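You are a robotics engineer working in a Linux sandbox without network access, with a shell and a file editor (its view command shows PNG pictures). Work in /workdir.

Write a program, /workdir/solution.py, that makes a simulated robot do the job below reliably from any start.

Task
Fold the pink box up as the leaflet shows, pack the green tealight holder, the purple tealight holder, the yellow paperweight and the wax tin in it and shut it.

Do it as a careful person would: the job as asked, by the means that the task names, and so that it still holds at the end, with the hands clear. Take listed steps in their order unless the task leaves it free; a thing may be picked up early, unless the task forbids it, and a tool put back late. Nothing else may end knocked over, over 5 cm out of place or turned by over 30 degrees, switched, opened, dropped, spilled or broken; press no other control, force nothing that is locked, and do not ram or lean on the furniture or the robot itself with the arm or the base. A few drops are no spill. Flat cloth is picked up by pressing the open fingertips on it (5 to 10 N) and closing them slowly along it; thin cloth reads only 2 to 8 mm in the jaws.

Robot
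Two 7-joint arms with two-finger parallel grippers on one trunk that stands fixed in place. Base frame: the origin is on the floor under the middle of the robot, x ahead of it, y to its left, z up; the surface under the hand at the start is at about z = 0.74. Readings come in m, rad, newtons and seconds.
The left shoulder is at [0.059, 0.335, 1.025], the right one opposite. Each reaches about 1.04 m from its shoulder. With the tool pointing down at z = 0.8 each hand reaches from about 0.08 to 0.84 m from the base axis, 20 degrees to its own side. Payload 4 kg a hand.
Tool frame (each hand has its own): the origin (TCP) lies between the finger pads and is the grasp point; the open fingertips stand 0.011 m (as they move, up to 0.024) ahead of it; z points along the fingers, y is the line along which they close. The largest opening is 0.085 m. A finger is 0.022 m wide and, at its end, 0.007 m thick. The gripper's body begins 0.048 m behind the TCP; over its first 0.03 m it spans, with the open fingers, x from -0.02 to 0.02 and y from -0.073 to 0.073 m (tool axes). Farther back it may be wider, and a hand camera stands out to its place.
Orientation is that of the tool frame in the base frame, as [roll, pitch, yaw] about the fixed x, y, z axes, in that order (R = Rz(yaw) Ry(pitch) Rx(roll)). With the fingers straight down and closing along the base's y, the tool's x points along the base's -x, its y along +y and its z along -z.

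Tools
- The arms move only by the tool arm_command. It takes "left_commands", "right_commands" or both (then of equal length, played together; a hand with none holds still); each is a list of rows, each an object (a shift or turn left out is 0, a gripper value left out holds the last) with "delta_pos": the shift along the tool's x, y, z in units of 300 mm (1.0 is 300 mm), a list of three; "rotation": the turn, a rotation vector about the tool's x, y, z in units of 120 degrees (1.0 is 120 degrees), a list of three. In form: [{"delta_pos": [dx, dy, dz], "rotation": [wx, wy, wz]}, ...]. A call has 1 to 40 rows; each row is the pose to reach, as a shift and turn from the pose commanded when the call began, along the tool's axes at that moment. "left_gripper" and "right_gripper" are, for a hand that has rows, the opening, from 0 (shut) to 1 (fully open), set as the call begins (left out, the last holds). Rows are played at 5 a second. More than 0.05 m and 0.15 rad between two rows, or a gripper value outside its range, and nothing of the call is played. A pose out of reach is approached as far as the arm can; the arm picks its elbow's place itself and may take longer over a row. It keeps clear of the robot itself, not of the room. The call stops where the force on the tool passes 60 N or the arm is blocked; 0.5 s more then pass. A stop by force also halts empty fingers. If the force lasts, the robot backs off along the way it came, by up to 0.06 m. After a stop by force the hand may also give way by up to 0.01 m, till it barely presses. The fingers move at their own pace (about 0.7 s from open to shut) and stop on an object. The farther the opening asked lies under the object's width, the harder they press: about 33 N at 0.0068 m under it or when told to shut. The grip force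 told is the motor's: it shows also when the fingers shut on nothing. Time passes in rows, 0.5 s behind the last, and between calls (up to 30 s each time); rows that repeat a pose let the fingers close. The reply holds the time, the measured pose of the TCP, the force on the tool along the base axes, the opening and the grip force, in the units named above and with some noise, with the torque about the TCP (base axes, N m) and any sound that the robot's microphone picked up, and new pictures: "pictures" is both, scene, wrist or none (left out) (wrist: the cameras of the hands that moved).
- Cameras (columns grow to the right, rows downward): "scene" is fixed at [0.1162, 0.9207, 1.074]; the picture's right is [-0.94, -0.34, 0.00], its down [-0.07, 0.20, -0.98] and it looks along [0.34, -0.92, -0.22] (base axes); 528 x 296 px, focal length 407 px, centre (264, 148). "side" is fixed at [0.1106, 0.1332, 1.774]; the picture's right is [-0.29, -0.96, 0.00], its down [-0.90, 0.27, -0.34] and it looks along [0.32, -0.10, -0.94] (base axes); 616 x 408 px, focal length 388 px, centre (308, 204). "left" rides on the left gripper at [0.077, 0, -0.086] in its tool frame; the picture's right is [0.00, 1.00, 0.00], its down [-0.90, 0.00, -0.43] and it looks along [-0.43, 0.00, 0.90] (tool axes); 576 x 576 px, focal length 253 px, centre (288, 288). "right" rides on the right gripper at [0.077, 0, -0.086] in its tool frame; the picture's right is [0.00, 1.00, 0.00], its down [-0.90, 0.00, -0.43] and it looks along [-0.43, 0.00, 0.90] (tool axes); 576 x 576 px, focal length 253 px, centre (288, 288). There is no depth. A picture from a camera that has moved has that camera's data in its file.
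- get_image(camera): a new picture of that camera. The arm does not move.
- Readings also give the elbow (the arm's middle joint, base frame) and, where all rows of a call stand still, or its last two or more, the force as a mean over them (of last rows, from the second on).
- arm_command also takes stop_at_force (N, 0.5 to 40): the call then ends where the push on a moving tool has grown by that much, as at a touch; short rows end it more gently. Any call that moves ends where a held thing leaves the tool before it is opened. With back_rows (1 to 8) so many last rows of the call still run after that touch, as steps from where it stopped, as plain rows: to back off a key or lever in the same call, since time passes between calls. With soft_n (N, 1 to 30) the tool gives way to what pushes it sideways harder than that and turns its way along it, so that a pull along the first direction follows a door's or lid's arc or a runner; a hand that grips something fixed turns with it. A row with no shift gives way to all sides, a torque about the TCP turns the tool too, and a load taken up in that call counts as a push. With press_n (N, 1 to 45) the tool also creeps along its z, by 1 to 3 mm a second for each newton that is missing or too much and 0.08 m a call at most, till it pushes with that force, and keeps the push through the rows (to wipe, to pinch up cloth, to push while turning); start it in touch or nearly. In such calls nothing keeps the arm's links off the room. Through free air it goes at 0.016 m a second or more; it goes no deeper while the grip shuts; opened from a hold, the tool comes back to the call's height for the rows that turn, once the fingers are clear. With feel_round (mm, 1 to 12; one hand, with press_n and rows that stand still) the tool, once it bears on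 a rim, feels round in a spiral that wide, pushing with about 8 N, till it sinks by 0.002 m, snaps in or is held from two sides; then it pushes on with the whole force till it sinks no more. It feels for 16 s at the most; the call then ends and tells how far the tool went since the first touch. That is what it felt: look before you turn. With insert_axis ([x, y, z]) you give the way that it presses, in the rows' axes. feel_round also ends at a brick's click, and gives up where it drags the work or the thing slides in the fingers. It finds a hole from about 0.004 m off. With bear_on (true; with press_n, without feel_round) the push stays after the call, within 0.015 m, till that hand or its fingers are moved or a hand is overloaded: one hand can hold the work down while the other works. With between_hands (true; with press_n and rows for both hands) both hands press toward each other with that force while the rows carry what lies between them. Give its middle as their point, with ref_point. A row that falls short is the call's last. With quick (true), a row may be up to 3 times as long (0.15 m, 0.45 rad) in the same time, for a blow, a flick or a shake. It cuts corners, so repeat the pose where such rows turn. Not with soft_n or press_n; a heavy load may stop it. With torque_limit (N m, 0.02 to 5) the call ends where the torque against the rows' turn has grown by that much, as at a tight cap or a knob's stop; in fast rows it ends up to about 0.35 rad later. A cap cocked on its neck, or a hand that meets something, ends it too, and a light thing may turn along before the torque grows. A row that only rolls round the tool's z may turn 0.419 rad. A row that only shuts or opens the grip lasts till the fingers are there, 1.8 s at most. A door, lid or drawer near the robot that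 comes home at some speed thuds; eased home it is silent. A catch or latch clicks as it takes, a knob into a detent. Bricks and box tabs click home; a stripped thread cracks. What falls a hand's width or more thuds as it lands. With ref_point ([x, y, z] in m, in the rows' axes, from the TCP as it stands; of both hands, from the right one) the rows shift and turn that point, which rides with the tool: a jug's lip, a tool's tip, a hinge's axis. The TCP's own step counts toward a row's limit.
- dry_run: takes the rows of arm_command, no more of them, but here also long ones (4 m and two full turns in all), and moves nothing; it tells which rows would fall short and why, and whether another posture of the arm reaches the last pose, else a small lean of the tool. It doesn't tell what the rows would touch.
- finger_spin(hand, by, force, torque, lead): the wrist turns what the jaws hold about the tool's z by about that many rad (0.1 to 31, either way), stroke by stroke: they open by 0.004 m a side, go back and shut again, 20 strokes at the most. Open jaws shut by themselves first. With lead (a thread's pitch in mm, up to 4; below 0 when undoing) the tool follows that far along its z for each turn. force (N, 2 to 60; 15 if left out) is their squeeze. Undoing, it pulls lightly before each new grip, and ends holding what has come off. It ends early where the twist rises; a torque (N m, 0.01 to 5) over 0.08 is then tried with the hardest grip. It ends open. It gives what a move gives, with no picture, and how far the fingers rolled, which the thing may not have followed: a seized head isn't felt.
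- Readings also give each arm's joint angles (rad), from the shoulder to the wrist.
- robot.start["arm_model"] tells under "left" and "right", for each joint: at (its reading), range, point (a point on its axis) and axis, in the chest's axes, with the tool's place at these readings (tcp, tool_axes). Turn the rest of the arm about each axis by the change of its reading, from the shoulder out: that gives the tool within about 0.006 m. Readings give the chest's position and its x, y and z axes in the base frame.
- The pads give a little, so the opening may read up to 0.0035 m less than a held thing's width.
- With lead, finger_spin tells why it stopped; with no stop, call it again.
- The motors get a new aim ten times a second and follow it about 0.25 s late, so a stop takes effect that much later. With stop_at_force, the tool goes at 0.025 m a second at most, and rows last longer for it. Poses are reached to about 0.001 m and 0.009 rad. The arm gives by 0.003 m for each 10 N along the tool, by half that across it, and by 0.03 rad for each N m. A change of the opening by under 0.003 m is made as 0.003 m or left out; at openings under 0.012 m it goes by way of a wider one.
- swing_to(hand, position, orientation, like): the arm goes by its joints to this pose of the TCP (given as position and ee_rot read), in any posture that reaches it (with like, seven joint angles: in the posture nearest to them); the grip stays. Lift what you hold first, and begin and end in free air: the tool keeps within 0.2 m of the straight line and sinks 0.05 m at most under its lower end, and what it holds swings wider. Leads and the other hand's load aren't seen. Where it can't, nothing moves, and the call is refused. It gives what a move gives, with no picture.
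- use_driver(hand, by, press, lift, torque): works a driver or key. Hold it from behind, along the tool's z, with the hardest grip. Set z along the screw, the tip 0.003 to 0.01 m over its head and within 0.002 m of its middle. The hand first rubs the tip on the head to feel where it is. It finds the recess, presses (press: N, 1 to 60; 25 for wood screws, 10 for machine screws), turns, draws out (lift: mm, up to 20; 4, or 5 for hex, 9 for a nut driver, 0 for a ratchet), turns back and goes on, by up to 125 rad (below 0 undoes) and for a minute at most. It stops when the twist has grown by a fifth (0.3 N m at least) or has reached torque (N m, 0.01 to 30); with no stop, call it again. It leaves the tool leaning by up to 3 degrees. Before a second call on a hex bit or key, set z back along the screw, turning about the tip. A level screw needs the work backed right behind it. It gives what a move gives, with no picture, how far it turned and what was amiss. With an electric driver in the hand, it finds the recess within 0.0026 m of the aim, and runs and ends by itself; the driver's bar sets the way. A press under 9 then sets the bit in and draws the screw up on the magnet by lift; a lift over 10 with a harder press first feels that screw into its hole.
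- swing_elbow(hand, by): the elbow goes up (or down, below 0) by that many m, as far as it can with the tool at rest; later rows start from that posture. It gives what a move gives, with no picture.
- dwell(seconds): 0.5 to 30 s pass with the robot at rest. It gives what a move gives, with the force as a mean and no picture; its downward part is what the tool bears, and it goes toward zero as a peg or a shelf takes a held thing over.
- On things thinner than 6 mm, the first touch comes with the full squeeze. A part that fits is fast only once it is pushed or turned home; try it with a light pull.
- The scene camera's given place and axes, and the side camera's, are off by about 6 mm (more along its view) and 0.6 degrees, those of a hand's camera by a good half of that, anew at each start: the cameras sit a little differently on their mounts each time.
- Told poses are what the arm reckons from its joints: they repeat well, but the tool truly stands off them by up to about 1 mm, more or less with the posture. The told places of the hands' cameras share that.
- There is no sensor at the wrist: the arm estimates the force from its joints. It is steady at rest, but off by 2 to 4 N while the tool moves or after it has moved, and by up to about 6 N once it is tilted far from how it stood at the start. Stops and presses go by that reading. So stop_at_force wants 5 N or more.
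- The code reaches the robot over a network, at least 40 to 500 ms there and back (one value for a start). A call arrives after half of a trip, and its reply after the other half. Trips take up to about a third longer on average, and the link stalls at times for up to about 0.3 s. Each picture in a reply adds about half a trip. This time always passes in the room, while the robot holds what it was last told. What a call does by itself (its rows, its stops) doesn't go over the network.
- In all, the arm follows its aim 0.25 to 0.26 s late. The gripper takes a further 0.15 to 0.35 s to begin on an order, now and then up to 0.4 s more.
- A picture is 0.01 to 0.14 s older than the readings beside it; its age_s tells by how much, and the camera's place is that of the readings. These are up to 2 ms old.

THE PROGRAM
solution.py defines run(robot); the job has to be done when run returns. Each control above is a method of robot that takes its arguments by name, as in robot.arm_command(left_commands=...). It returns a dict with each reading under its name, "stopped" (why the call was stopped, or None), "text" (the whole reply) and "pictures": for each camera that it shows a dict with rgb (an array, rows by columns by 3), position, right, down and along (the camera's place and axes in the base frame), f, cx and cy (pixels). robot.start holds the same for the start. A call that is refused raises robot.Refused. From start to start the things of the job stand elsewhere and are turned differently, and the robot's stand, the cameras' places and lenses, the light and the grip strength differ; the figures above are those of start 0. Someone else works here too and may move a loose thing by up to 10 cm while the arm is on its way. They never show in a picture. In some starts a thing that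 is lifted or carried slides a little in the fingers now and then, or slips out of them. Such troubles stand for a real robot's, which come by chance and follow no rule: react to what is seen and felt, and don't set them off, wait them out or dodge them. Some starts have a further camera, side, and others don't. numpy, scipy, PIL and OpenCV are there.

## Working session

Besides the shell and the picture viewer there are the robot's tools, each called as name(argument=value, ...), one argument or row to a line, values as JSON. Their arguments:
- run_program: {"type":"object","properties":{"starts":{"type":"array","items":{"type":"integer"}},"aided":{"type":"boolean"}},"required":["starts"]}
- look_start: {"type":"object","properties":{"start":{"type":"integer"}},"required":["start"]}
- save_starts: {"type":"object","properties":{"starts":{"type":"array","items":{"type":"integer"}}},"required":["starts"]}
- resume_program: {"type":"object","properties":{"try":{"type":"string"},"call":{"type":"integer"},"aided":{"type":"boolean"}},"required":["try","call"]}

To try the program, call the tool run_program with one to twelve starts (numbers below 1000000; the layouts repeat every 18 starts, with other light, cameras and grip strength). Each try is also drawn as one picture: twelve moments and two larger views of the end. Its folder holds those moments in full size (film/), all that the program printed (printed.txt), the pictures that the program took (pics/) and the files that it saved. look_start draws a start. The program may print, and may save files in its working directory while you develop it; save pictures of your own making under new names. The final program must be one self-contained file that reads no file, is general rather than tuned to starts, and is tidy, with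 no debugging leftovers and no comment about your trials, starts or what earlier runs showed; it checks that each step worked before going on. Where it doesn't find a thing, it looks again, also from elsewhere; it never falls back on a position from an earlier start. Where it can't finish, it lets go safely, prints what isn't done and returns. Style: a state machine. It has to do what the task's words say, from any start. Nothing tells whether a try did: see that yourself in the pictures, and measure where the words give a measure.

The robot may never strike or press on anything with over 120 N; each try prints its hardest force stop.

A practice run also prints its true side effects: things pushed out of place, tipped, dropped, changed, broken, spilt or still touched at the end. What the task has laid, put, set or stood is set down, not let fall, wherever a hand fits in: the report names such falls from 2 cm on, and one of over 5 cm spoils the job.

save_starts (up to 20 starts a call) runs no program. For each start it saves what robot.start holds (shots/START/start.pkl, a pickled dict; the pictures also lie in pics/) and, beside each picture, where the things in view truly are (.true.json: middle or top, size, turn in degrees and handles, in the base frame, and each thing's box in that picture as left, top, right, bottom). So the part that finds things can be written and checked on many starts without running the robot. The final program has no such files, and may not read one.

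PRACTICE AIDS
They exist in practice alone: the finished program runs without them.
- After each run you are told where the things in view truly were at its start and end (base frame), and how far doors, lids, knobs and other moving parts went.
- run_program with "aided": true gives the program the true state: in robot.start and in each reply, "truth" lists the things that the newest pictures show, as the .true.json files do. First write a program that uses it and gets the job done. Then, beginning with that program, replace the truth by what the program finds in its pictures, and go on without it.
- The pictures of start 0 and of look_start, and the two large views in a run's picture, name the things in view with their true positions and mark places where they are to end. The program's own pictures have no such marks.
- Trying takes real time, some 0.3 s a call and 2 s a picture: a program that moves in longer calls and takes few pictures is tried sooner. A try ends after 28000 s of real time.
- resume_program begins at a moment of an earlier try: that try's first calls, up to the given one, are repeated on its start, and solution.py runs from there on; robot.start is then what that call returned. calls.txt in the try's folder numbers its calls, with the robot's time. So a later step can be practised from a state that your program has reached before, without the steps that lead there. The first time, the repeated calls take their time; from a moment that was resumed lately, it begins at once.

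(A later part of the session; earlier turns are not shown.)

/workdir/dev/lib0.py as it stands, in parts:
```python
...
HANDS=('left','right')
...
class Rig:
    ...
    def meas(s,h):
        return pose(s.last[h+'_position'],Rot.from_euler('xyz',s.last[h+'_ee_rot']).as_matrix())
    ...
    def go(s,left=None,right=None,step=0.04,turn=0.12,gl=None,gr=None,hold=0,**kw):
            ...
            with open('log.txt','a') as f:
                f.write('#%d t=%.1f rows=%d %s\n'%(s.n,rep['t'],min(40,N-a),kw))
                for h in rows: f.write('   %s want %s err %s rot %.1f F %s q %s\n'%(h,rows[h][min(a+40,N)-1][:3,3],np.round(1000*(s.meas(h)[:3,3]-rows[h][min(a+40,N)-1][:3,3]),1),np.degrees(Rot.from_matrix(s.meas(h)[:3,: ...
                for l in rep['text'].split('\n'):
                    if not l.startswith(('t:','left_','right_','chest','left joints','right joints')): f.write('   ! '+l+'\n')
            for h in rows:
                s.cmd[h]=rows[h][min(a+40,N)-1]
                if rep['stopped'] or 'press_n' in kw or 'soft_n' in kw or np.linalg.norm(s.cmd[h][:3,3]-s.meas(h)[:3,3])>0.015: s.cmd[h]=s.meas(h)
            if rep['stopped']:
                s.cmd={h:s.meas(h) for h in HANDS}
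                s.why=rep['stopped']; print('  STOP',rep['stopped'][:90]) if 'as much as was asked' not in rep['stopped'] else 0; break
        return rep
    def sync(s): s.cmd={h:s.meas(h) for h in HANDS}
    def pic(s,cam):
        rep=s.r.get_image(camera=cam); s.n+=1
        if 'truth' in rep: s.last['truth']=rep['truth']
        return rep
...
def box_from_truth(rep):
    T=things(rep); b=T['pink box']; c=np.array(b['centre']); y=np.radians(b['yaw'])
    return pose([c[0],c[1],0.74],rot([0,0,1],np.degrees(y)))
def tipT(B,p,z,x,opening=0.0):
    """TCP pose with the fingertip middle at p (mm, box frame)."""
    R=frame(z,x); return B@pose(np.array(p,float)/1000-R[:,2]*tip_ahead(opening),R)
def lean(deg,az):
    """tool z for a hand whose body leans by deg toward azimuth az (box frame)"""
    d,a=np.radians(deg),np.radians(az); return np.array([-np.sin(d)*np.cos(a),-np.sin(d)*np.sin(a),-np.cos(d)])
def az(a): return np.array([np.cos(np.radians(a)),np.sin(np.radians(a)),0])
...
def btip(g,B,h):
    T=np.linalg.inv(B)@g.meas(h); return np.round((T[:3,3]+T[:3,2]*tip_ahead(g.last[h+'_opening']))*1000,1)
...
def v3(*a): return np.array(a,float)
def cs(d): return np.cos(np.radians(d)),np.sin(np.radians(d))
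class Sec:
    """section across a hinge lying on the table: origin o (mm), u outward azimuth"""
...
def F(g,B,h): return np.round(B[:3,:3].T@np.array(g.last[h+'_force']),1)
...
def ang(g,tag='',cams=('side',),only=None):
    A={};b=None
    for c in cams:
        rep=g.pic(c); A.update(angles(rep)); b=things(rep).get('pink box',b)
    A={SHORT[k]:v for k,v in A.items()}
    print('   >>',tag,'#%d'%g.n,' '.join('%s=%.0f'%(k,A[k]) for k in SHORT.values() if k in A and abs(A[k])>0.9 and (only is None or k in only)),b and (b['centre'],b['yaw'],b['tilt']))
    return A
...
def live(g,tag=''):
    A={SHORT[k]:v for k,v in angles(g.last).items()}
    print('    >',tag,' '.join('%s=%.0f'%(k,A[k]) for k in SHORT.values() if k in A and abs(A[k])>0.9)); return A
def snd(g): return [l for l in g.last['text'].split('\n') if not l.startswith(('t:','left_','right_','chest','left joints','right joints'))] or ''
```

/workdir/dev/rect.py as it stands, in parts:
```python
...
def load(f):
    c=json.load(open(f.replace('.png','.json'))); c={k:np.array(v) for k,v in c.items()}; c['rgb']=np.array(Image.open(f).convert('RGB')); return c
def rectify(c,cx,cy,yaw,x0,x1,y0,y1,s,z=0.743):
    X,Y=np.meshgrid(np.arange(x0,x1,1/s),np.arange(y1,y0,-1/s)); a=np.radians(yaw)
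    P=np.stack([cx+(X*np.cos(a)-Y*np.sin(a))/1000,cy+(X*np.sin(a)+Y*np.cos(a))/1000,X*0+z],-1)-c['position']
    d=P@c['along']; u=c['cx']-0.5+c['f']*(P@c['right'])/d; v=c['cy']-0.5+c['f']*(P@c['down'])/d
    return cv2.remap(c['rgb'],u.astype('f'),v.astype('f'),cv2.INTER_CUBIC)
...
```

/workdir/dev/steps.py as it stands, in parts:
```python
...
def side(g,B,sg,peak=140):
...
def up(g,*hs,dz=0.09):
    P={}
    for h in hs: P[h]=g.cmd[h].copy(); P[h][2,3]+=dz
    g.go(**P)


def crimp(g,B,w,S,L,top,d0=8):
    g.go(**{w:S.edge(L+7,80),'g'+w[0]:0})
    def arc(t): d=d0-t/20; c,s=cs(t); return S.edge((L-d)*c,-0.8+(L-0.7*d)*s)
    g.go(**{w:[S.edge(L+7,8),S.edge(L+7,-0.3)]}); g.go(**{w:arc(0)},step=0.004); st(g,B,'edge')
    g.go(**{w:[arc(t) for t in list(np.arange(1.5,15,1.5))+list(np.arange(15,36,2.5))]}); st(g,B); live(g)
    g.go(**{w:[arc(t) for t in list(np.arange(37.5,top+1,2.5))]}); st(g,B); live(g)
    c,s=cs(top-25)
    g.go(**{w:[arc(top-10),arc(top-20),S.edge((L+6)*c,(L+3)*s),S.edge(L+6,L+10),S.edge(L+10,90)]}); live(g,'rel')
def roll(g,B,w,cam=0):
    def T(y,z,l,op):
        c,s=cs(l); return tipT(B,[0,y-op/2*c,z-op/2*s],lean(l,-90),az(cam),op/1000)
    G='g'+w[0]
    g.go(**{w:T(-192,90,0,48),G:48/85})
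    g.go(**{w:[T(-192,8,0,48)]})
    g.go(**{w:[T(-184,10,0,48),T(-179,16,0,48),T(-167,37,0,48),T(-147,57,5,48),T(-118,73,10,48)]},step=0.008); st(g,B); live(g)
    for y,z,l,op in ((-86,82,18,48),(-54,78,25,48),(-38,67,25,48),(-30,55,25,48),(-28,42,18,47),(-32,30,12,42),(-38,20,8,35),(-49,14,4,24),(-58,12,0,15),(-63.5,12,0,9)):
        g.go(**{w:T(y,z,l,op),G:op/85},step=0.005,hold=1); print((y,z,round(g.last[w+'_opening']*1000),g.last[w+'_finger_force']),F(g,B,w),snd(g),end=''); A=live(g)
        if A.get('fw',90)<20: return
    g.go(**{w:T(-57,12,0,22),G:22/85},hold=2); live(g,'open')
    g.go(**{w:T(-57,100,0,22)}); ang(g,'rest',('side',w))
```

View /workdir/dev/a.png

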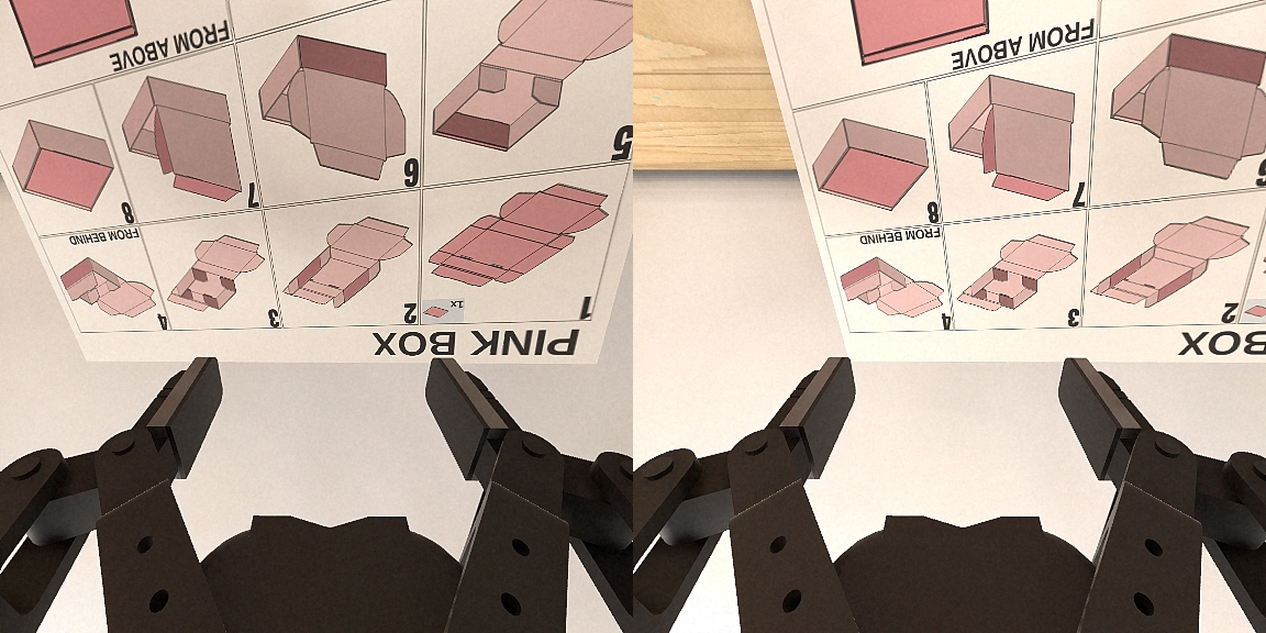

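```bash
cd /workdir && python3 - <<'E'
s=open('dev/steps.py').read()
a=s.index('def roll(')
s=s[:a]+'''def hold2(g,B,h,x,y,l,laz,cam,f=30):
    H=lambda z: tipT(B,[x,y,z],lean(l,laz),az(cam))
    g.go(**{h:H(80),'g'+h[0]:0}); g.go(**{h:H(8)}); z=3+11*cs(l)[1]*0-8; 
    for i in range(4):
        g.go(**{h:H(z)},hold=1,step=0.008); fz=g.last[h+'_force'][2]
        if fz>f-3: break
        z-=min(8,(f-fz)*0.5)
    print('hold',round(z,1),btip(g,B,h),F(g,B,h)); return H
def roll(g,B,w,cam=0):
    def T(y,z,l,op):
        c,s=cs(l); return tipT(B,[0,y-op/2*c,z-op/2*s],lean(l,-90),az(cam),op/1000)
    G='g'+w[0]
    g.go(**{w:T(-190,90,0,48),G:48/85})
    g.go(**{w:[T(-190,6,0,48)]})
    for y,z,l,op in ((-178,10,0,48),(-168,24,0,48),(-152,44,5,48),(-122,66,10,48),(-86,78,18,48),(-54,76,25,48),(-38,67,25,48),(-30,55,25,48),(-28,42,18,47),(-32,30,12,42),(-38,20,8,35),(-49,14,4,24),(-58,12,0,15),(-63.5,12,0,9)):
        g.go(**{w:T(y,z,l,op),G:op/85},step=0.006,hold=1); print((y,z,round(g.last[w+'_opening']*1000),g.last[w+'_finger_force']),F(g,B,w),snd(g),end=''); A=live(g)
        if y>-100 and A.get('fw',90)<20: return
    g.go(**{w:T(-57,12,0,22),G:22/85},hold=2); live(g,'open')
    g.go(**{w:T(-57,100,0,22)}); ang(g,'rest',('side',w))
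'''
open('dev/steps.py','w').write(s)
E
cat > dev/e5.py <<'E'
def run(robot):
    g=Rig(robot); up(g,'right'); g.sync(); B=box_from_truth(g.pic('side'))
    g.go(left=tipT(B,[-60,-170,120],lean(0,0),az(0)))
    hold2(g,B,'right',0,35,25,90,180,32)
    B=box_from_truth(g.pic('side')); print(B[:2,3])
    crimp(g,B,'left',Sec(B,(0,-124),-90,True,-0.5),49,85)
    B=box_from_truth(g.pic('side')); print(B[:2,3])
    roll(g,B,'left')
E
cat dev/lib0.py dev/steps.py dev/e5.py > solution.py
```

```text
(no output)
```

resume_program(
  try="014_start7",
  call=58,
  aided=true,
)

```text
start 7: the program ran to its end; ended at 203 s after 36 calls; force stops 0; side effects: post box is still touched; picture: runs/018_start7/film.png
truly, at the start (base frame, m): pink box middle [0.427, 0.036, 0.741], turned -103.0 degrees; green tealight holder middle [0.514, 0.244, 0.751], turned 124.0 degrees; pink box inside top [0.429, 0.035, 0.743], turned -103.0 degrees; purple tealight holder middle [0.476, -0.268, 0.751], turned -67.0 degrees; yellow paperweight middle [0.383, -0.204, 0.749], turned 157.0 degrees; wax tin middle [0.367, 0.279, 0.749], turned -1.0 degrees; pink box right back ear middle [0.495, -0.094, 0.741], turned to 0.0 degrees (shut 90.0, open 0.0); pink box right lid wing middle [0.59, -0.106, 0.741], turned to 0.0 degrees (shut 90.0, open 0.0); pink box left side middle [0.453, 0.144, 0.741], turned to 0.0 degrees (shut 90.0, open 0.0); pink box left front ear middle [0.358, 0.166, 0.741], turned to -0.0 degrees (shut 90.0, open 0.0); pink box left back ear middle [0.546, 0.122, 0.741], turned to 0.0 degrees (shut 90.0, open 0.0); pink box right side middle [0.402, -0.073, 0.741], turned to 0.0 degrees (shut 90.0, open 0.0); pink box back wall middle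 [0.521, 0.014, 0.741], turned to -0.0 degrees (shut 90.0, open 0.0); pink box lid middle [0.61, -0.007, 0.741], turned to 0.0 degrees (shut 90.0, open 0.0); pink box left lid wing middle [0.635, 0.09, 0.741], turned to 0.0 degrees (shut 90.0, open 0.0); pink box lid flap middle [0.694, -0.027, 0.741], turned to 0.0 degrees (shut 90.0, open 0.0)
truly, at the end (base frame, m): pink box middle [0.436, 0.04, 0.741], turned -102.0 degrees; green tealight holder middle [0.514, 0.244, 0.751], turned 124.0 degrees; pink box inside top [0.438, 0.04, 0.743], turned -102.0 degrees; purple tealight holder middle [0.476, -0.268, 0.751], turned -67.0 degrees; yellow paperweight middle [0.383, -0.204, 0.749], turned 157.0 degrees; wax tin middle [0.367, 0.279, 0.749], turned -1.0 degrees; pink box inner wall middle [0.346, 0.059, 0.809], turned to 28.7 degrees (shut 90.0, open 0.0); pink box back wall middle [0.53, 0.02, 0.742], turned to 0.0 degrees (shut 90.0, open 0.0); pink box right back ear middle [0.49, -0.042, 0.774], turned to 87.7 degrees (shut 90.0, open 0.0); pink box left back ear middle [0.519, 0.093, 0.774], turned to 86.0 degrees (shut 90.0, open 0.0); pink box wall top middle [0.337, 0.061, 0.784], turned to 32.1 degrees (shut 90.0, open 0.0); pink box front wall middle [0.351, 0.058, 0.761], turned to 52.3 degrees (shut 90.0, open 0.0); pink box right side middle [0.416, -0.053, 0.765], turned to 70.1 degrees (shut 90.0, open 0.0); pink box left side middle [0.456, 0.133, 0.765], turned to 70.5 degrees (shut 90.0, open 0.0); pink box right front ear middle [0.354, -0.011, 0.775], turned to 86.9 degrees (shut 90.0, open 0.0); pink box left front ear middle [0.382, 0.12, 0.774], turned to 87.0 degrees (shut 90.0, open 0.0)
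truly, parts that move: pink box right back ear turns from 90 (shut) to 0 (open) degrees: 0 at the start, 0 to 88.1 on the way, 87.7 at the end; pink box right lid wing turns from 90 (shut) to 0 (open) degrees: 0 at the start, 0 to 0 on the way, 0 at the end; pink box left side turns from 90 (shut) to 0 (open) degrees: 0 at the start, 0 to 86.4 on the way, 70.5 at the end; pink box left front ear turns from 90 (shut) to 0 (open) degrees: -0 at the start, -0 to 121.1 on the way, 87 at the end; pink box left back ear turns from 90 (shut) to 0 (open) degrees: 0 at the start, 0 to 86.4 on the way, 86 at the end; pink box right side turns from 90 (shut) to 0 (open) degrees: 0 at the start, 0 to 86.5 on the way, 70.1 at the end; pink box back wall turns from 90 (shut) to 0 (open) degrees: -0 at the start, -0 to 0.3 on the way, 0 at the end; pink box lid turns from 90 (shut) to 0 (open) degrees: 0 at the start, 0 to 0 on the way, -0 at the end
 RF=87 LB=86 RB=88 fw=5 top=9 in=9
 #14 l[  -0.8 -140.4   45.5] F[-0.3 -3.5  2.1] r[-3.3 37.9  2.7] F[ 9.1 -8.  57.1] 
    >  Ls=70 Rs=70 LF=87 RF=87 LB=86 RB=88 fw=6 top=58 in=15
    > rel Ls=70 Rs=70 LF=87 RF=87 LB=86 RB=88 top=27 in=4
[0.434 0.038]
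(-178, 10, 48, 0.0) [-0.1 -4.5  1.1]     >  Ls=70 Rs=70 LF=87 RF=87 LB=86 RB=88 top=28 in=4
(-168, 24, 48, 0.0) [-0.5 -3.1  0.3]     >  Ls=70 Rs=70 LF=87 RF=87 LB=86 RB=88 top=42 in=8
(-152, 44, 48, 0.2) [-0.6 -1.1 -2.1]     >  Ls=70 Rs=70 LF=87 RF=87 LB=86 RB=88 fw=11 top=48 in=10
(-122, 66, 48, 0.1) [-0.3 -1.1 -2.2]     >  Ls=70 Rs=70 LF=87 RF=87 LB=86 RB=88 fw=29 top=54 in=12
(-86, 78, 48, 0.2) [-0.6 -1.4 -1.4]     >  Ls=70 Rs=70 LF=87 RF=87 LB=86 RB=88 fw=56 top=50 in=11
(-54, 76, 48, 0.1) [-0.2 -2.6  0.5]     >  Ls=70 Rs=70 LF=90 RF=90 LB=86 RB=88 fw=79 top=50 in=10
(-38, 67, 49, 0.9) [-0.2 -2.   2. ]     >  Ls=73 Rs=73 LF=110 RF=111 LB=86 RB=88 fw=92 top=50 in=11
(-30, 55, 50, 3.2) [-1.4 -3.3 10.2]     >  Ls=77 Rs=76 LF=120 RF=121 LB=86 RB=88 fw=96 top=53 in=16
(-28, 42, 54, 12.7) [-1.5  2.1 24.6]     >  Ls=78 Rs=78 LF=121 RF=122 LB=86 RB=88 fw=95 top=48 in=29
  STOP stopped in row 3 (left hand): the held thing left the tool; the commanded pose is now the 
(-32, 30, 49, 1.9) [-1.9 -0.2  1.9] ['stopped in row 3 (left hand): the held thing left the tool; the commanded pose is now the measured one']    >  Ls=77 Rs=77 LF=104 RF=104 LB=86 RB=88 fw=87 top=50 in=28
(-38, 20, 50, 6.5) [-0.4  2.7 11.2]     >  Ls=78 Rs=78 LF=106 RF=106 LB=86 RB=88 fw=88 top=46 in=37
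  STOP stopped in row 2 (left hand): the held thing left the tool; the commanded pose is now the 
(-49, 14, 47, 6.0) [0.6 0.  4.4] ['stopped in row 2 (left hand): the held thing left the tool; the commanded pose is now the measured one']    >  Ls=79 Rs=79 LF=106 RF=107 LB=86 RB=88 fw=88 top=48 in=37
  STOP stopped in row 4 (left hand): the held thing left the tool; the commanded pose is now the 
(-58, 12, 46, 5.3) [0.6 0.  3.5] ['stopped in row 4 (left hand): the held thing left the tool; the commanded pose is now the measured one']    >  Ls=84 Rs=84 LF=98 RF=99 LB=86 RB=88 fw=79 top=56 in=47
(-63.5, 12, 46, 4.5) [1.5 4.1 9.8]     >  Ls=85 Rs=85 LF=94 RF=95 LB=86 RB=88 fw=76 top=58 in=50
    > open Ls=86 Rs=86 LF=90 RF=90 LB=86 RB=88 fw=73 top=58 in=54
  STOP stopped in row 3 (left hand): the held thing left the tool; the commanded pose is now the 
   >> rest #36 Ls=70 Rs=70 LF=87 RF=87 LB=86 RB=88 fw=52 top=32 in=29 ([0.436, 0.04, 0.741], -102.0, 0)
```

```bash
cd /workdir && head -8 runs/018_start7/printed.txt | cut -c1-200; ls runs/018_start7/film; grep -v '!' runs/018_start7/log.txt | tail -22 | cut -c1-170
```

```text
hold -16.2 [-1.  34.9  2.5] [12.  -9.9 57.1]
[0.43  0.037]
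edge #12 l[  -1.1 -183.8   -0.5] F[  1.4 -13.4   5.1] r[-1.6 35.3  2.5] F[ 12.2 -10.   57.4] 
 #13 l[  -2.7 -178.3   23.3] F[ -1.2 -13.    1.1] r[-2.9 37.4  2.5] F[10.1 -9.  57.5] 
    >  Ls=70 Rs=70 LF=87 RF=87 LB=86 RB=88 fw=5 top=9 in=9
 #14 l[  -0.8 -140.4   45.5] F[-0.3 -3.5  2.1] r[-3.3 37.9  2.7] F[ 9.1 -8.  57.1] 
    >  Ls=70 Rs=70 LF=87 RF=87 LB=86 RB=88 fw=6 top=58 in=15
    > rel Ls=70 Rs=70 LF=87 RF=87 LB=86 RB=88 top=27 in=4
00_130s.png
01_130s.png
02_139s.png
03_139s.png
04_149s.png
05_161s.png
06_171s.png
07_181s.png
08_192s.png
09_192s.png
10_202s.png
11_203s.png
#24 t=179.5 rows=7 {}
   left want [0.351  0.0556 0.8253] err [-0.4  0.1  0.9] rot 0.4 F [-2.5, 0.7, 0.5] q [1.171, 0.466, 0.246, 2.337, 1.436, 0.188, -0.586]
#25 t=181.2 rows=5 {}
   left want [0.3667 0.0523 0.8163] err [ 0.5 -0.2  2.3] rot 0.6 F [-1.9, 0.6, 2.0] q [1.161, 0.506, 0.281, 2.309, 1.545, 0.152, -0.67]
#26 t=182.8 rows=4 {}
   left want [0.3745 0.0506 0.8043] err [ 1.3 -0.5  6.7] rot 1.1 F [-2.9, 2.0, 10.2] q [1.11, 0.536, 0.232, 2.3, 1.749, 0.178, -0.869]
#27 t=184.8 rows=3 {}
   left want [0.3782 0.0499 0.7953] err [ 6.5 -1.8 13.2] rot 2.1 F [2.4, 1.0, 24.6] q [1.433, 0.649, 0.806, 2.213, 2.019, -0.291, -1.112]
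#28 t=187.0 rows=3 {}
   left want [0.378  0.0499 0.7876] err [ 1.6 -0.3  6.3] rot 0.3 F [0.2, 1.9, 1.9] q [1.401, 0.719, 0.862, 2.126, 2.142, -0.503, -1.201]
#29 t=188.6 rows=4 {}
   left want [0.3767 0.0502 0.7806] err [ 4.1 -1.4  4.6] rot 1.2 F [2.7, -0.2, 11.2] q [1.36, 0.75, 0.855, 2.08, 2.164, -0.576, -1.21]
#30 t=190.2 rows=2 {}
   left want [0.3727 0.051  0.7773] err [ 8.1 -2.   9.1] rot 1.9 F [-0.1, -0.6, 4.4] q [1.34, 0.77, 0.874, 2.028, 2.218, -0.672, -1.253]
#31 t=192.0 rows=4 {}
   left want [0.3699 0.0516 0.7765] err [ 3.7 -1.1  4.7] rot 1.1 F [-0.1, -0.6, 3.5] q [1.304, 0.799, 0.867, 1.977, 2.258, -0.775, -1.274]
#32 t=193.3 rows=3 {}
   left want [0.3675 0.0521 0.7765] err [ 3.4 -1.1  3.4] rot 0.9 F [3.7, -2.3, 9.8] q [1.3, 0.798, 0.86, 1.983, 2.253, -0.773, -1.267]
#33 t=200.4 rows=3 {}
   left want [0.3675 0.0521 0.7763] err [ 1.4 -0.5  2.4] rot 0.3 F [1.4, -1.2, 8.9] q [1.299, 0.801, 0.859, 1.979, 2.257, -0.784, -1.271]
#34 t=201.8 rows=3 {}
   left want [0.3675 0.0521 0.8643] err [-0.9  0.5 -1.1] rot 0.5 F [1.2, 0.6, -0.9] q [1.398, 0.656, 1.014, 1.913, 2.454, -0.97, -1.419]
```

View /workdir/runs/018_start7/film.png

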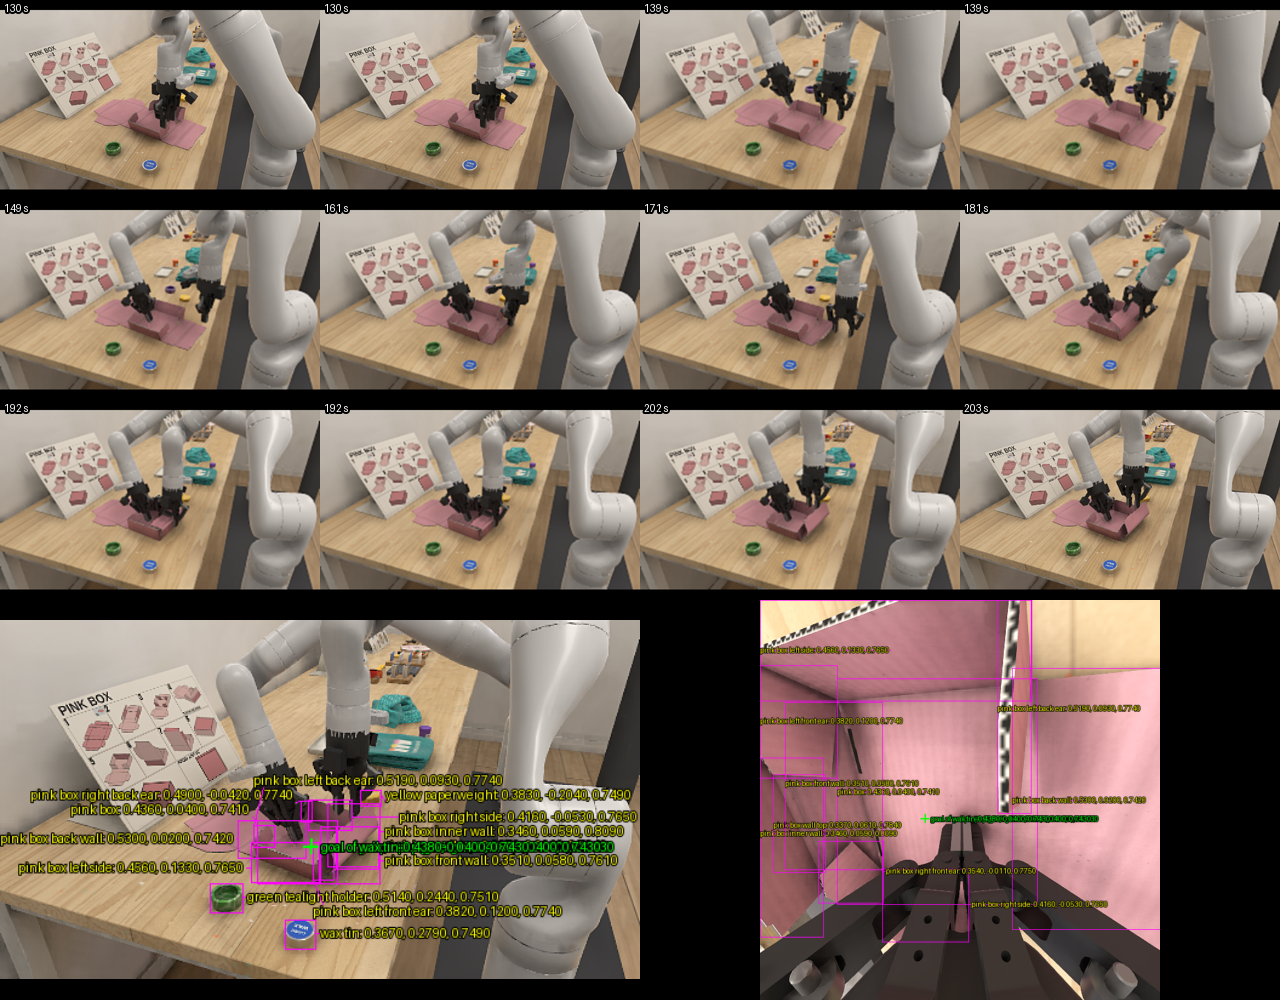

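```bash
cd /workdir && python3 - <<'E'
s=open('dev/steps.py').read()
a=s.index('def hold2(')
s=s[:a]+'''def hold2(g,B,h,x,y,l,laz,cam,f=30,side=(0,0)):
    z=lean(l,laz); fv=v3(side[0],side[1],-f); d=0.15*fv+0.16*z*(z@fv)
    H=lambda p: tipT(B,v3(x,y,3)+p,z,az(cam))
    g.go(**{h:H(v3(0,0,80)),'g'+h[0]:0}); g.go(**{h:H(v3(0,0,6))}); g.go(**{h:[H(v3(0,0,0)),H(d)]},hold=2,step=0.004)
    print('hold',btip(g,B,h),F(g,B,h)); return H
def roll(g,B,w,cam=0):
    def T(y,z,l,op):
        c,s=cs(l); return tipT(B,[0,y-op/2*c,z-op/2*s],lean(l,-90),az(cam),op/1000)
    G='g'+w[0]
    g.go(**{w:T(-190,90,0,48),G:48/85})
    g.go(**{w:[T(-190,6,0,48),T(-178,10,0,48),T(-168,24,0,48),T(-152,43,5,48)]},step=0.01)
    for y,z,l,op in ((-122,63,10,48),(-90,72,15,48),(-64,66,20,48),(-48,57,22,48),(-40,51,22,48),(-40,49,22,38),(-39,38,14,36),(-39,24,0,35),(-52,22,0,22),(-63.5,20,0,9),(-65,20,0,4)):
        g.go(**{w:T(y,z,l,op),G:op/85},step=0.005,hold=1); print((y,z,round(g.last[w+'_opening']*1000),g.last[w+'_finger_force']),F(g,B,w),snd(g),end=''); A=live(g)
        if y>-100 and A.get('fw',90)<20: return
    g.go(**{w:T(-57,20,0,22),G:22/85},hold=2); live(g,'open')
    g.go(**{w:T(-57,100,0,22)}); ang(g,'rest',('side',w))
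'''
open('dev/steps.py','w').write(s)
s=open('dev/lib0.py').read()
s=s.replace("""            if rep['stopped']:
                s.cmd={h:s.meas(h) for h in HANDS}
""","""            if rep['stopped']:
                if 'held thing' not in rep['stopped']: s.cmd={h:s.meas(h) for h in HANDS}
""")
open('dev/lib0.py','w').write(s)
E
sed -i "s/hold2(g,B,'right',0,35,25,90,180,32)/hold2(g,B,'right',0,35,25,90,180,32,(0,-5))/" dev/e5.py
cat dev/lib0.py dev/steps.py dev/e5.py > solution.py
```

```text
(no output)
```

resume_program(
  try="014_start7",
  call=58,
  aided=true,
)

```text
start 7: the program ran to its end; ended at 191 s after 31 calls; force stops 0; side effects: post box is still touched; post box inner is still touched; picture: runs/019_start7/film.png
truly, at the start (base frame, m): pink box middle [0.427, 0.036, 0.741], turned -103.0 degrees; green tealight holder middle [0.514, 0.244, 0.751], turned 124.0 degrees; pink box inside top [0.429, 0.035, 0.743], turned -103.0 degrees; purple tealight holder middle [0.476, -0.268, 0.751], turned -67.0 degrees; yellow paperweight middle [0.383, -0.204, 0.749], turned 157.0 degrees; wax tin middle [0.367, 0.279, 0.749], turned -1.0 degrees; pink box right back ear middle [0.495, -0.094, 0.741], turned to 0.0 degrees (shut 90.0, open 0.0); pink box right lid wing middle [0.59, -0.106, 0.741], turned to 0.0 degrees (shut 90.0, open 0.0); pink box left side middle [0.453, 0.144, 0.741], turned to 0.0 degrees (shut 90.0, open 0.0); pink box left front ear middle [0.358, 0.166, 0.741], turned to -0.0 degrees (shut 90.0, open 0.0); pink box left back ear middle [0.546, 0.122, 0.741], turned to 0.0 degrees (shut 90.0, open 0.0); pink box right side middle [0.402, -0.073, 0.741], turned to 0.0 degrees (shut 90.0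, open 0.0); pink box back wall middle [0.521, 0.014, 0.741], turned to -0.0 degrees (shut 90.0, open 0.0); pink box lid middle [0.61, -0.007, 0.741], turned to 0.0 degrees (shut 90.0, open 0.0); pink box left lid wing middle [0.635, 0.09, 0.741], turned to 0.0 degrees (shut 90.0, open 0.0); pink box lid flap middle [0.694, -0.027, 0.741], turned to 0.0 degrees (shut 90.0, open 0.0)
truly, at the end (base frame, m): pink box middle [0.434, 0.037, 0.741], turned -104.0 degrees; green tealight holder middle [0.514, 0.244, 0.751], turned 124.0 degrees; pink box inside top [0.436, 0.037, 0.743], turned -104.0 degrees; purple tealight holder middle [0.476, -0.268, 0.751], turned -67.0 degrees; yellow paperweight middle [0.383, -0.204, 0.749], turned 157.0 degrees; wax tin middle [0.367, 0.279, 0.749], turned -1.0 degrees; pink box inner wall middle [0.347, 0.058, 0.787], turned to 9.3 degrees (shut 90.0, open 0.0); pink box wall top middle [0.326, 0.063, 0.769], turned to 101.8 degrees (shut 90.0, open 0.0); pink box back wall middle [0.528, 0.015, 0.741], turned to 0.0 degrees (shut 90.0, open 0.0); pink box front wall middle [0.344, 0.059, 0.754], turned to 30.9 degrees (shut 90.0, open 0.0); pink box left back ear middle [0.518, 0.088, 0.774], turned to 86.2 degrees (shut 90.0, open 0.0); pink box right back ear middle [0.485, -0.046, 0.774], turned to 88.0 degrees (shut 90.0, open 0.0); pink box right front ear middle [0.351, -0.012, 0.774], turned to 87.8 degrees (shut 90.0, open 0.0); pink box left front ear middle [0.382, 0.119, 0.774], turned to 87.6 degrees (shut 90.0, open 0.0); pink box left side middle [0.456, 0.13, 0.765], turned to 70.5 degrees (shut 90.0, open 0.0); pink box right side middle [0.412, -0.055, 0.765], turned to 70.2 degrees (shut 90.0, open 0.0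)
truly, parts that move: pink box right back ear turns from 90 (shut) to 0 (open) degrees: 0 at the start, 0 to 88.1 on the way, 88 at the end; pink box right lid wing turns from 90 (shut) to 0 (open) degrees: 0 at the start, 0 to 0 on the way, 0 at the end; pink box left side turns from 90 (shut) to 0 (open) degrees: 0 at the start, 0 to 89.6 on the way, 70.5 at the end; pink box left front ear turns from 90 (shut) to 0 (open) degrees: -0 at the start, -0 to 133.3 on the way, 87.6 at the end; pink box left back ear turns from 90 (shut) to 0 (open) degrees: 0 at the start, 0 to 86.4 on the way, 86.2 at the end; pink box right side turns from 90 (shut) to 0 (open) degrees: 0 at the start, 0 to 89.6 on the way, 70.2 at the end; pink box back wall turns from 90 (shut) to 0 (open) degrees: -0 at the start, -0 to 0.1 on the way, 0 at the end; pink box lid turns from 90 (shut) to 0 (open) degrees: 0 at the start, 0 to 0 on the way, -0 at the end
hold [-0.7 35.6  3.3] [ 4.  -0.2 16.2]
[0.43  0.036]
edge #10 l[  -0.8 -183.5   -0.4] F[  1.6 -11.4   5.3] r[-1.4 36.7  3.3] F[ 2.8  1.5 14.8] 
 #11 l[  -2.  -178.2   23.3] F[ -1.3 -11.2   1. ] r[-1.9 38.5  3.4] F[ 1.9  3.1 14.2] 
    >  Ls=70 Rs=70 LF=87 RF=87 LB=86 RB=88 fw=5 top=9 in=8
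 #12 l[   0.2 -140.5   44.7] F[ 0.4 -3.2  0.3] r[-2.1 38.8  3.3] F[ 1.6  3.8 14.3] 
    >  Ls=70 Rs=70 LF=87 RF=87 LB=86 RB=88 fw=6 top=59 in=14
    > rel Ls=70 Rs=70 LF=87 RF=87 LB=86 RB=88 top=27 in=3
[0.433 0.037]
(-122, 63, 48, 0.0) [ 0.5 -2.  -0.5]     >  Ls=70 Rs=70 LF=87 RF=87 LB=86 RB=88 fw=30 top=55 in=11
(-90, 72, 48, 0.0) [ 0.4 -2.  -2.2]     >  Ls=70 Rs=70 LF=87 RF=87 LB=86 RB=88 fw=51 top=55 in=12
(-64, 66, 49, 0.0) [ 0.3 -2.4  0.1]     >  Ls=70 Rs=70 LF=87 RF=87 LB=86 RB=88 fw=63 top=69 in=12
(-48, 57, 49, 2.2) [-1.3 -0.6  4.3]     >  Ls=74 Rs=73 LF=112 RF=113 LB=86 RB=88 fw=82 top=69 in=12
(-40, 51, 50, 3.6) [-0.7 -0.2  6.7]     >  Ls=79 Rs=79 LF=128 RF=128 LB=86 RB=88 fw=92 top=69 in=12
(-40, 49, 39, 3.6) [-1.6  1.4  8.3]     >  Ls=80 Rs=80 LF=130 RF=131 LB=86 RB=88 fw=93 top=69 in=12
(-39, 38, 40, 7.3) [-4.5 -0.  23.8]     >  Ls=82 Rs=82 LF=133 RF=134 LB=86 RB=88 fw=94 top=69 in=13
(-39, 24, 51, 5.1) [ 1.5 -1.3  7.8]     >  Ls=89 Rs=89 LF=121 RF=120 LB=86 RB=88 fw=81 top=90 in=10
(-52, 22, 51, 4.7) [0.1 2.8 5.6]     >  Ls=88 Rs=88 LF=113 RF=113 LB=86 RB=88 fw=77 top=90 in=11
(-63.5, 20, 51, 4.7) [0.4 5.1 7.1]     >  Ls=90 Rs=90 LF=108 RF=107 LB=86 RB=88 fw=72 top=95 in=12
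(-65, 20, 51, 4.8) [0.8 3.6 6.4]     >  Ls=90 Rs=90 LF=107 RF=107 LB=86 RB=88 fw=72 top=95 in=12
    > open Ls=90 Rs=90 LF=107 RF=107 LB=86 RB=88 fw=72 top=95 in=12
  STOP stopped in row 2 (left hand): the held thing left the tool; the commanded pose is now the 
   >> rest #31 Ls=70 Rs=70 LF=88 RF=88 LB=86 RB=88 fw=31 top=102 in=9 ([0.434, 0.037, 0.741], -104.0, 0)
```

```bash
cd /workdir
for r in 008_start17 009_start17 010_start7 011_start7 012_start7 013_start7; do echo == $r; cut -c1-190 runs/$r/printed.txt | tail -12; done
```

```text
== 008_start17
released 0.0
 [-108.7   -0.2   24.8] [ 0.7 -0.1  0. ] pushed 0.0
released 0.0
 [-98.6  -0.7  30.3] [ 0.7 -0.7  0.9] pushed 0.0
released 0.0
 [-85.   -0.5  29.9] [-0.7  0.8  0.4] pushed 0.0
released 0.0
 [-75.5  -0.4  28.4] [ 1.6 -1.1  1.1] pushed 0.0
released 0.0
 [-65.6   0.1  22. ] [-0.6 -0.6  1.2] pushed 0.0
released 0.0
later 0.0
== 009_start17
released 19.4
 [-109.4    0.5   26.6] [-3.4  0.2  2.1] pushed 75.1
released 37.3
 [-100.     0.3   29.4] [-2.2 -0.3  0.8] pushed 87.1
released 43.9
 [-87.9  -0.4  28.7] [-4.7  0.2  0.7] pushed 109.1
released 56.4
 [-76.9  -0.7  27.8] [-4.1 -1.1  0.5] pushed 127.8
released 67.0
 [-73.    0.3  22.6] [-11.4  -0.5   5.5] pushed 139.8
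released 75.5
later 75.5
== 010_start7
ear #31 l[-35.1 -33.7   1.9] F[-2.3 -3.1 20.9] r[ 79.5 -40.8  35.5] F[1.5 0.6 0.2] 
   >> pushed #32  ([0.426, 0.028, 0.741], -104.0, 0)
pinch #33 l[-35.  -33.7   1.9] F[-2.4 -2.7 20.9] r[ 79.5 -41.1  32.5] F[1.5 0.6 0.2] 
0.0163
   >> pinched #34  ([0.426, 0.028, 0.741], -104.0, 0)
   >> rest #37  ([0.426, 0.028, 0.741], -104.0, 0)
ear #39 l[-34.9 -33.6   1.9] F[-2.1 -2.8 20.7] r[79.1 41.4 35.4] F[ 2.  -0.2  1.2] 
   >> pushed #40  ([0.426, 0.028, 0.741], -104.0, 0)
pinch #41 l[-34.8 -33.5   1.9] F[-1.8 -2.7 20.7] r[79.1 41.3 32. ] F[ 1.9 -0.1  1.2] 
0.016
   >> pinched #42  ([0.426, 0.028, 0.741], -104.0, 0)
   >> rest #45  ([0.426, 0.028, 0.741], -104.0, 0)
== 011_start7
  File "<frozen runpy>", line 88, in _run_code
  File "solution.py", line 158, in run
    g=Rig(robot); B=box_from_truth(robot.start)
                    ~~~~~~~~~~~~~~^^^^^^^^^^^^^
  File "solution.py", line 74, in box_from_truth
    T=things(rep); b=T['pink box']; c=np.array(b['centre']); y=np.radians(b['yaw'])
  File "solution.py", line 69, in things
    t=rep['truth']; t=t['things'] if isinstance(t,dict) else t
      ~~~^^^^^^^^^
KeyError: 'truth'
== 012_start7
 #5 l[-152.6   30.2   80.2] F[ 1.1  0.2 -1. ] r[ 34.7 -34.7   2.6] F[ 8.3 -1.2 17.3] 
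 #12 l[-34.9 -34.3   2.2] F[-2.2 -2.3 20.2] r[152.9  29.9  79.5] F[ 1.4 -1.6  0.4] 
 #14 l[-35.3 -34.3   2.7] F[ 0.  -0.2  4.6] r[151.5  29.9  -0. ] F[0.3 0.4 2.1] 
== 013_start7
ear #31 l[-35.4 -34.    2.1] F[-3.9 -2.1 22.2] r[ 79.7 -40.8  26.9] F[ 1.  -0.1  0.9] 
    >  Ls=77 Rs=77 LF=-17 RF=-11 LB=-17 RB=-15
pinch #32 l[-35.4 -34.    2.1] F[-4.  -1.9 22.3] r[ 80.  -41.1  23.9] F[1.9 0.4 0.9] 
0.0163
    >  Ls=77 Rs=89 LF=-17 RF=-11 LB=-17 RB=-15
   >> rest #35 Ls=77 Rs=77 LF=-17 RF=-11 LB=-17 RB=-15 ([0.429, 0.036, 0.741], -103.0, 0)
ear #37 l[-35.  -33.8   2.1] F[-3.3 -1.6 22. ] r[79.6 40.9 27. ] F[ 1.3  0.8 -0.8] 
    >  Ls=77 Rs=77 LF=-17 RF=-11 LB=-17 RB=-11
pinch #38 l[-35.  -33.8   2.1] F[-3.4 -1.7 22. ] r[80.1 40.4 24.1] F[2.8 0.4 0.1] 
0.016
    >  Ls=77 Rs=90 LF=-17 RF=-12 LB=-17 RB=-11
   >> rest #41 Ls=77 Rs=77 LF=-17 LB=-17 RB=-11 ([0.429, 0.036, 0.741], -103.0, 0)
```

```bash
cd /workdir && cut -c1-190 runs/013_start7/printed.txt | head -12; grep -n "peak\|def under\|np.interp" runs/013_start7/solution.py; echo; cut -c1-190 runs/014_start7/printed.txt | head -24; cut -c1-150 runs/009_start17/printed.txt | head -20
```

```text
edge #9 l[-147.3   30.4   -0.3] F[-13.3  -0.1   2.8] r[ 35.1 -34.5   2.5] F[ 7.4 -0.  21.8] 
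55 #10 l[-128.9   31.    38.4] F[-9.3 -0.7  4.7] r[ 35.3 -34.5   2.4] F[ 7.7  0.1 21.7] 
    >  Ls=52
flat #11 l[-61.6  30.6  22.3] F[-12.3  -3.1  12.4] r[ 35.1 -34.4   2.5] F[ 7.5  0.3 21.7] 
    >  Ls=148 LF=-31 LB=-31
   >> rest #13 Ls=77 LF=-17 LB=-17 ([0.428, 0.035, 0.741], -104.0, 0)
edge #24 l[-35.3 -34.8   2.1] F[-3.2 -3.7 22.6] r[147.7  29.6  -0.2] F[15.7 -0.5  7.3] 
55 #25 l[-35.9 -34.6   2.1] F[-4.  -3.2 22.6] r[129.   30.9  38.1] F[12.6  0.6  7.7] 
    >  Ls=77 Rs=51 LF=-17 LB=-17
flat #26 l[-36.3 -34.3   2. ] F[-4.7 -2.5 22. ] r[61.6 31.  21.8] F[16.5 -0.7 12.1] 
    >  Ls=77 Rs=148 LF=-17 RF=-31 LB=-17 RB=-31
   >> rest #28 Ls=77 Rs=77 LF=-17 RF=-16 LB=-17 RB=-16 ([0.429, 0.037, 0.741], -103.0, 0)
123:def side(g,B,sg,peak=160):
133:    def under(t,d=10):
134:        l=np.interp(t,[30,90,130,160],[0,15,15,10]); u,z=corner(t,49); c,s=cs(l)
136:        u,z=corner(t,np.interp(t,[120,160],[49-d,46])); return S.edge(u,z,l)
137:    P=[arc(45),S.edge(44,28),S.edge(53,20),S.edge(52,8)]+[under(t) for t in np.arange(20,peak+1,5)]
139:    g.go(**{w:[under(t) for t in np.arange(peak-10,69,-10)]+[S.edge(30,70)]}); ang(g,'rest')

flat #11 l[-67.7  30.5  28.8] F[-5.6 -0.9  1.7] r[ 39.6 -34.8   2.6] F[ 8.  -1.6 22.1] 
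    >  Ls=136 LF=-2 LB=-2
   >> rest #13 Ls=70 LF=-1 LB=-1 ([0.428, 0.035, 0.741], -104.0, 0)
flat #26 l[-41.  -33.7   2.1] F[-4.  -1.9 22.1] r[68.2 29.7 27.7] F[ 8.1 -1.9  3.2] 
    >  Ls=70 Rs=136 LF=-1 RF=-2 LB=-1 RB=-2
   >> rest #28 Ls=70 Rs=70 LF=-1 RF=-1 LB=-1 RB=-1 ([0.43, 0.037, 0.741], -103.0, 0)
    >  Ls=70 Rs=73 LF=-1 RF=134 LB=-1 RB=-1
    >  Ls=70 Rs=90 LF=-1 RF=162 LB=-1 RB=-1
    > rest Ls=70 Rs=70 LF=-1 RF=87 LB=-1 RB=-1
    >  Ls=70 Rs=70 LF=-1 RF=87 LB=-1 RB=138
    >  Ls=70 Rs=88 LF=-1 RF=87 LB=-1 RB=163
    > rest Ls=70 Rs=70 LF=-1 RF=87 LB=-1 RB=88
    >  Ls=72 Rs=70 LF=-1 RF=87 LB=135 RB=88
    >  Ls=92 Rs=70 LF=-1 RF=87 LB=162 RB=88
    > rest Ls=70 Rs=70 RF=87 LB=86 RB=88
    >  Ls=73 Rs=70 LF=134 RF=87 LB=86 RB=88
    >  Ls=92 Rs=70 LF=162 RF=87 LB=86 RB=88
    > rest Ls=70 Rs=70 LF=87 RF=87 LB=86 RB=88
   >> ears #58 Ls=70 Rs=70 LF=87 RF=87 LB=86 RB=88 ([0.43, 0.037, 0.741], -103.0, 0)
 [-147.1    0.    -0.4] [-12.4  -0.8   6.1] 
 [-147.    -0.     2.8] [-11.    0.2  -0.7] 8 3.9
 [-146.    -0.1    8.6] [-10.7   0.2  -1.1] 16 10.9
 [-144.8   -0.1   14.4] [-10.3   0.1  -0.6] 24 17.9
 [-140.8   -0.2   23.6] [-11.1  -0.1   1.8] 35 29.6
 [-132.6   -0.2   34.7] [-10.4  -0.9   4.6] 50 45.9
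released 19.4
 [-109.4    0.5   26.6] [-3.4  0.2  2.1] pushed 75.1
released 37.3
 [-100.     0.3   29.4] [-2.2 -0.3  0.8] pushed 87.1
released 43.9
 [-87.9  -0.4  28.7] [-4.7  0.2  0.7] pushed 109.1
released 56.4
 [-76.9  -0.7  27.8] [-4.1 -1.1  0.5] pushed 127.8
released 67.0
 [-73.    0.3  22.6] [-11.4  -0.5   5.5] pushed 139.8
released 75.5
later 75.5
```

```bash
cd /workdir && python3 - <<'E'
import sys; sys.path.insert(0,'dev')
from rect import *
for f in ('002_right','004_right','007_left','008_left','001_left','001_right'):
    c=load('runs/003_start17/pics/%s.png'%f); print(f,c['position'],c['along'],c['down'])
S=4
im=Image.fromarray(rectify(load('runs/003_start17/pics/002_right.png'),0.443,-0.035,-88.2,-150,150,100,310,S)); d=ImageDraw.Draw(im)
for x in range(-150,151,10): d.line([((x+150)*S,0),((x+150)*S,12 if x%50 else 30)],fill=(0,0,0))
for y in range(100,311,10): d.line([(0,(310-y)*S),(15,(310-y)*S)],fill=(0,0,0)); d.text((18,(310-y)*S-5),str(y),fill=(0,0,0))
im.save('dev/a.png')
E
```

```text
002_right [ 0.5539 -0.0353  0.9796] [ 0.0015  0.0053 -1.    ] [1.     0.0011 0.0015]
004_right [ 0.3587 -0.0347  0.9002] [ 0.002   0.0022 -1.    ] [1.e+00 7.e-04 2.e-03]
007_left [0.7192 0.1295 0.9993] [ 9.886e-01  2.000e-04 -1.504e-01] [ 0.1504 -0.0016  0.9886]
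008_left [7.193e-01 2.000e-04 9.991e-01] [ 0.9891  0.0043 -0.1473] [ 0.1473 -0.0039  0.9891]
001_left [0.4297 0.2507 1.1502] [-0.0025 -0.0013 -1.    ] [ 1.     -0.0011 -0.0025]
001_right [ 0.4295 -0.0332  0.9802] [-0.0031 -0.0044 -1.    ] [ 1.     -0.0019 -0.003 ]
```

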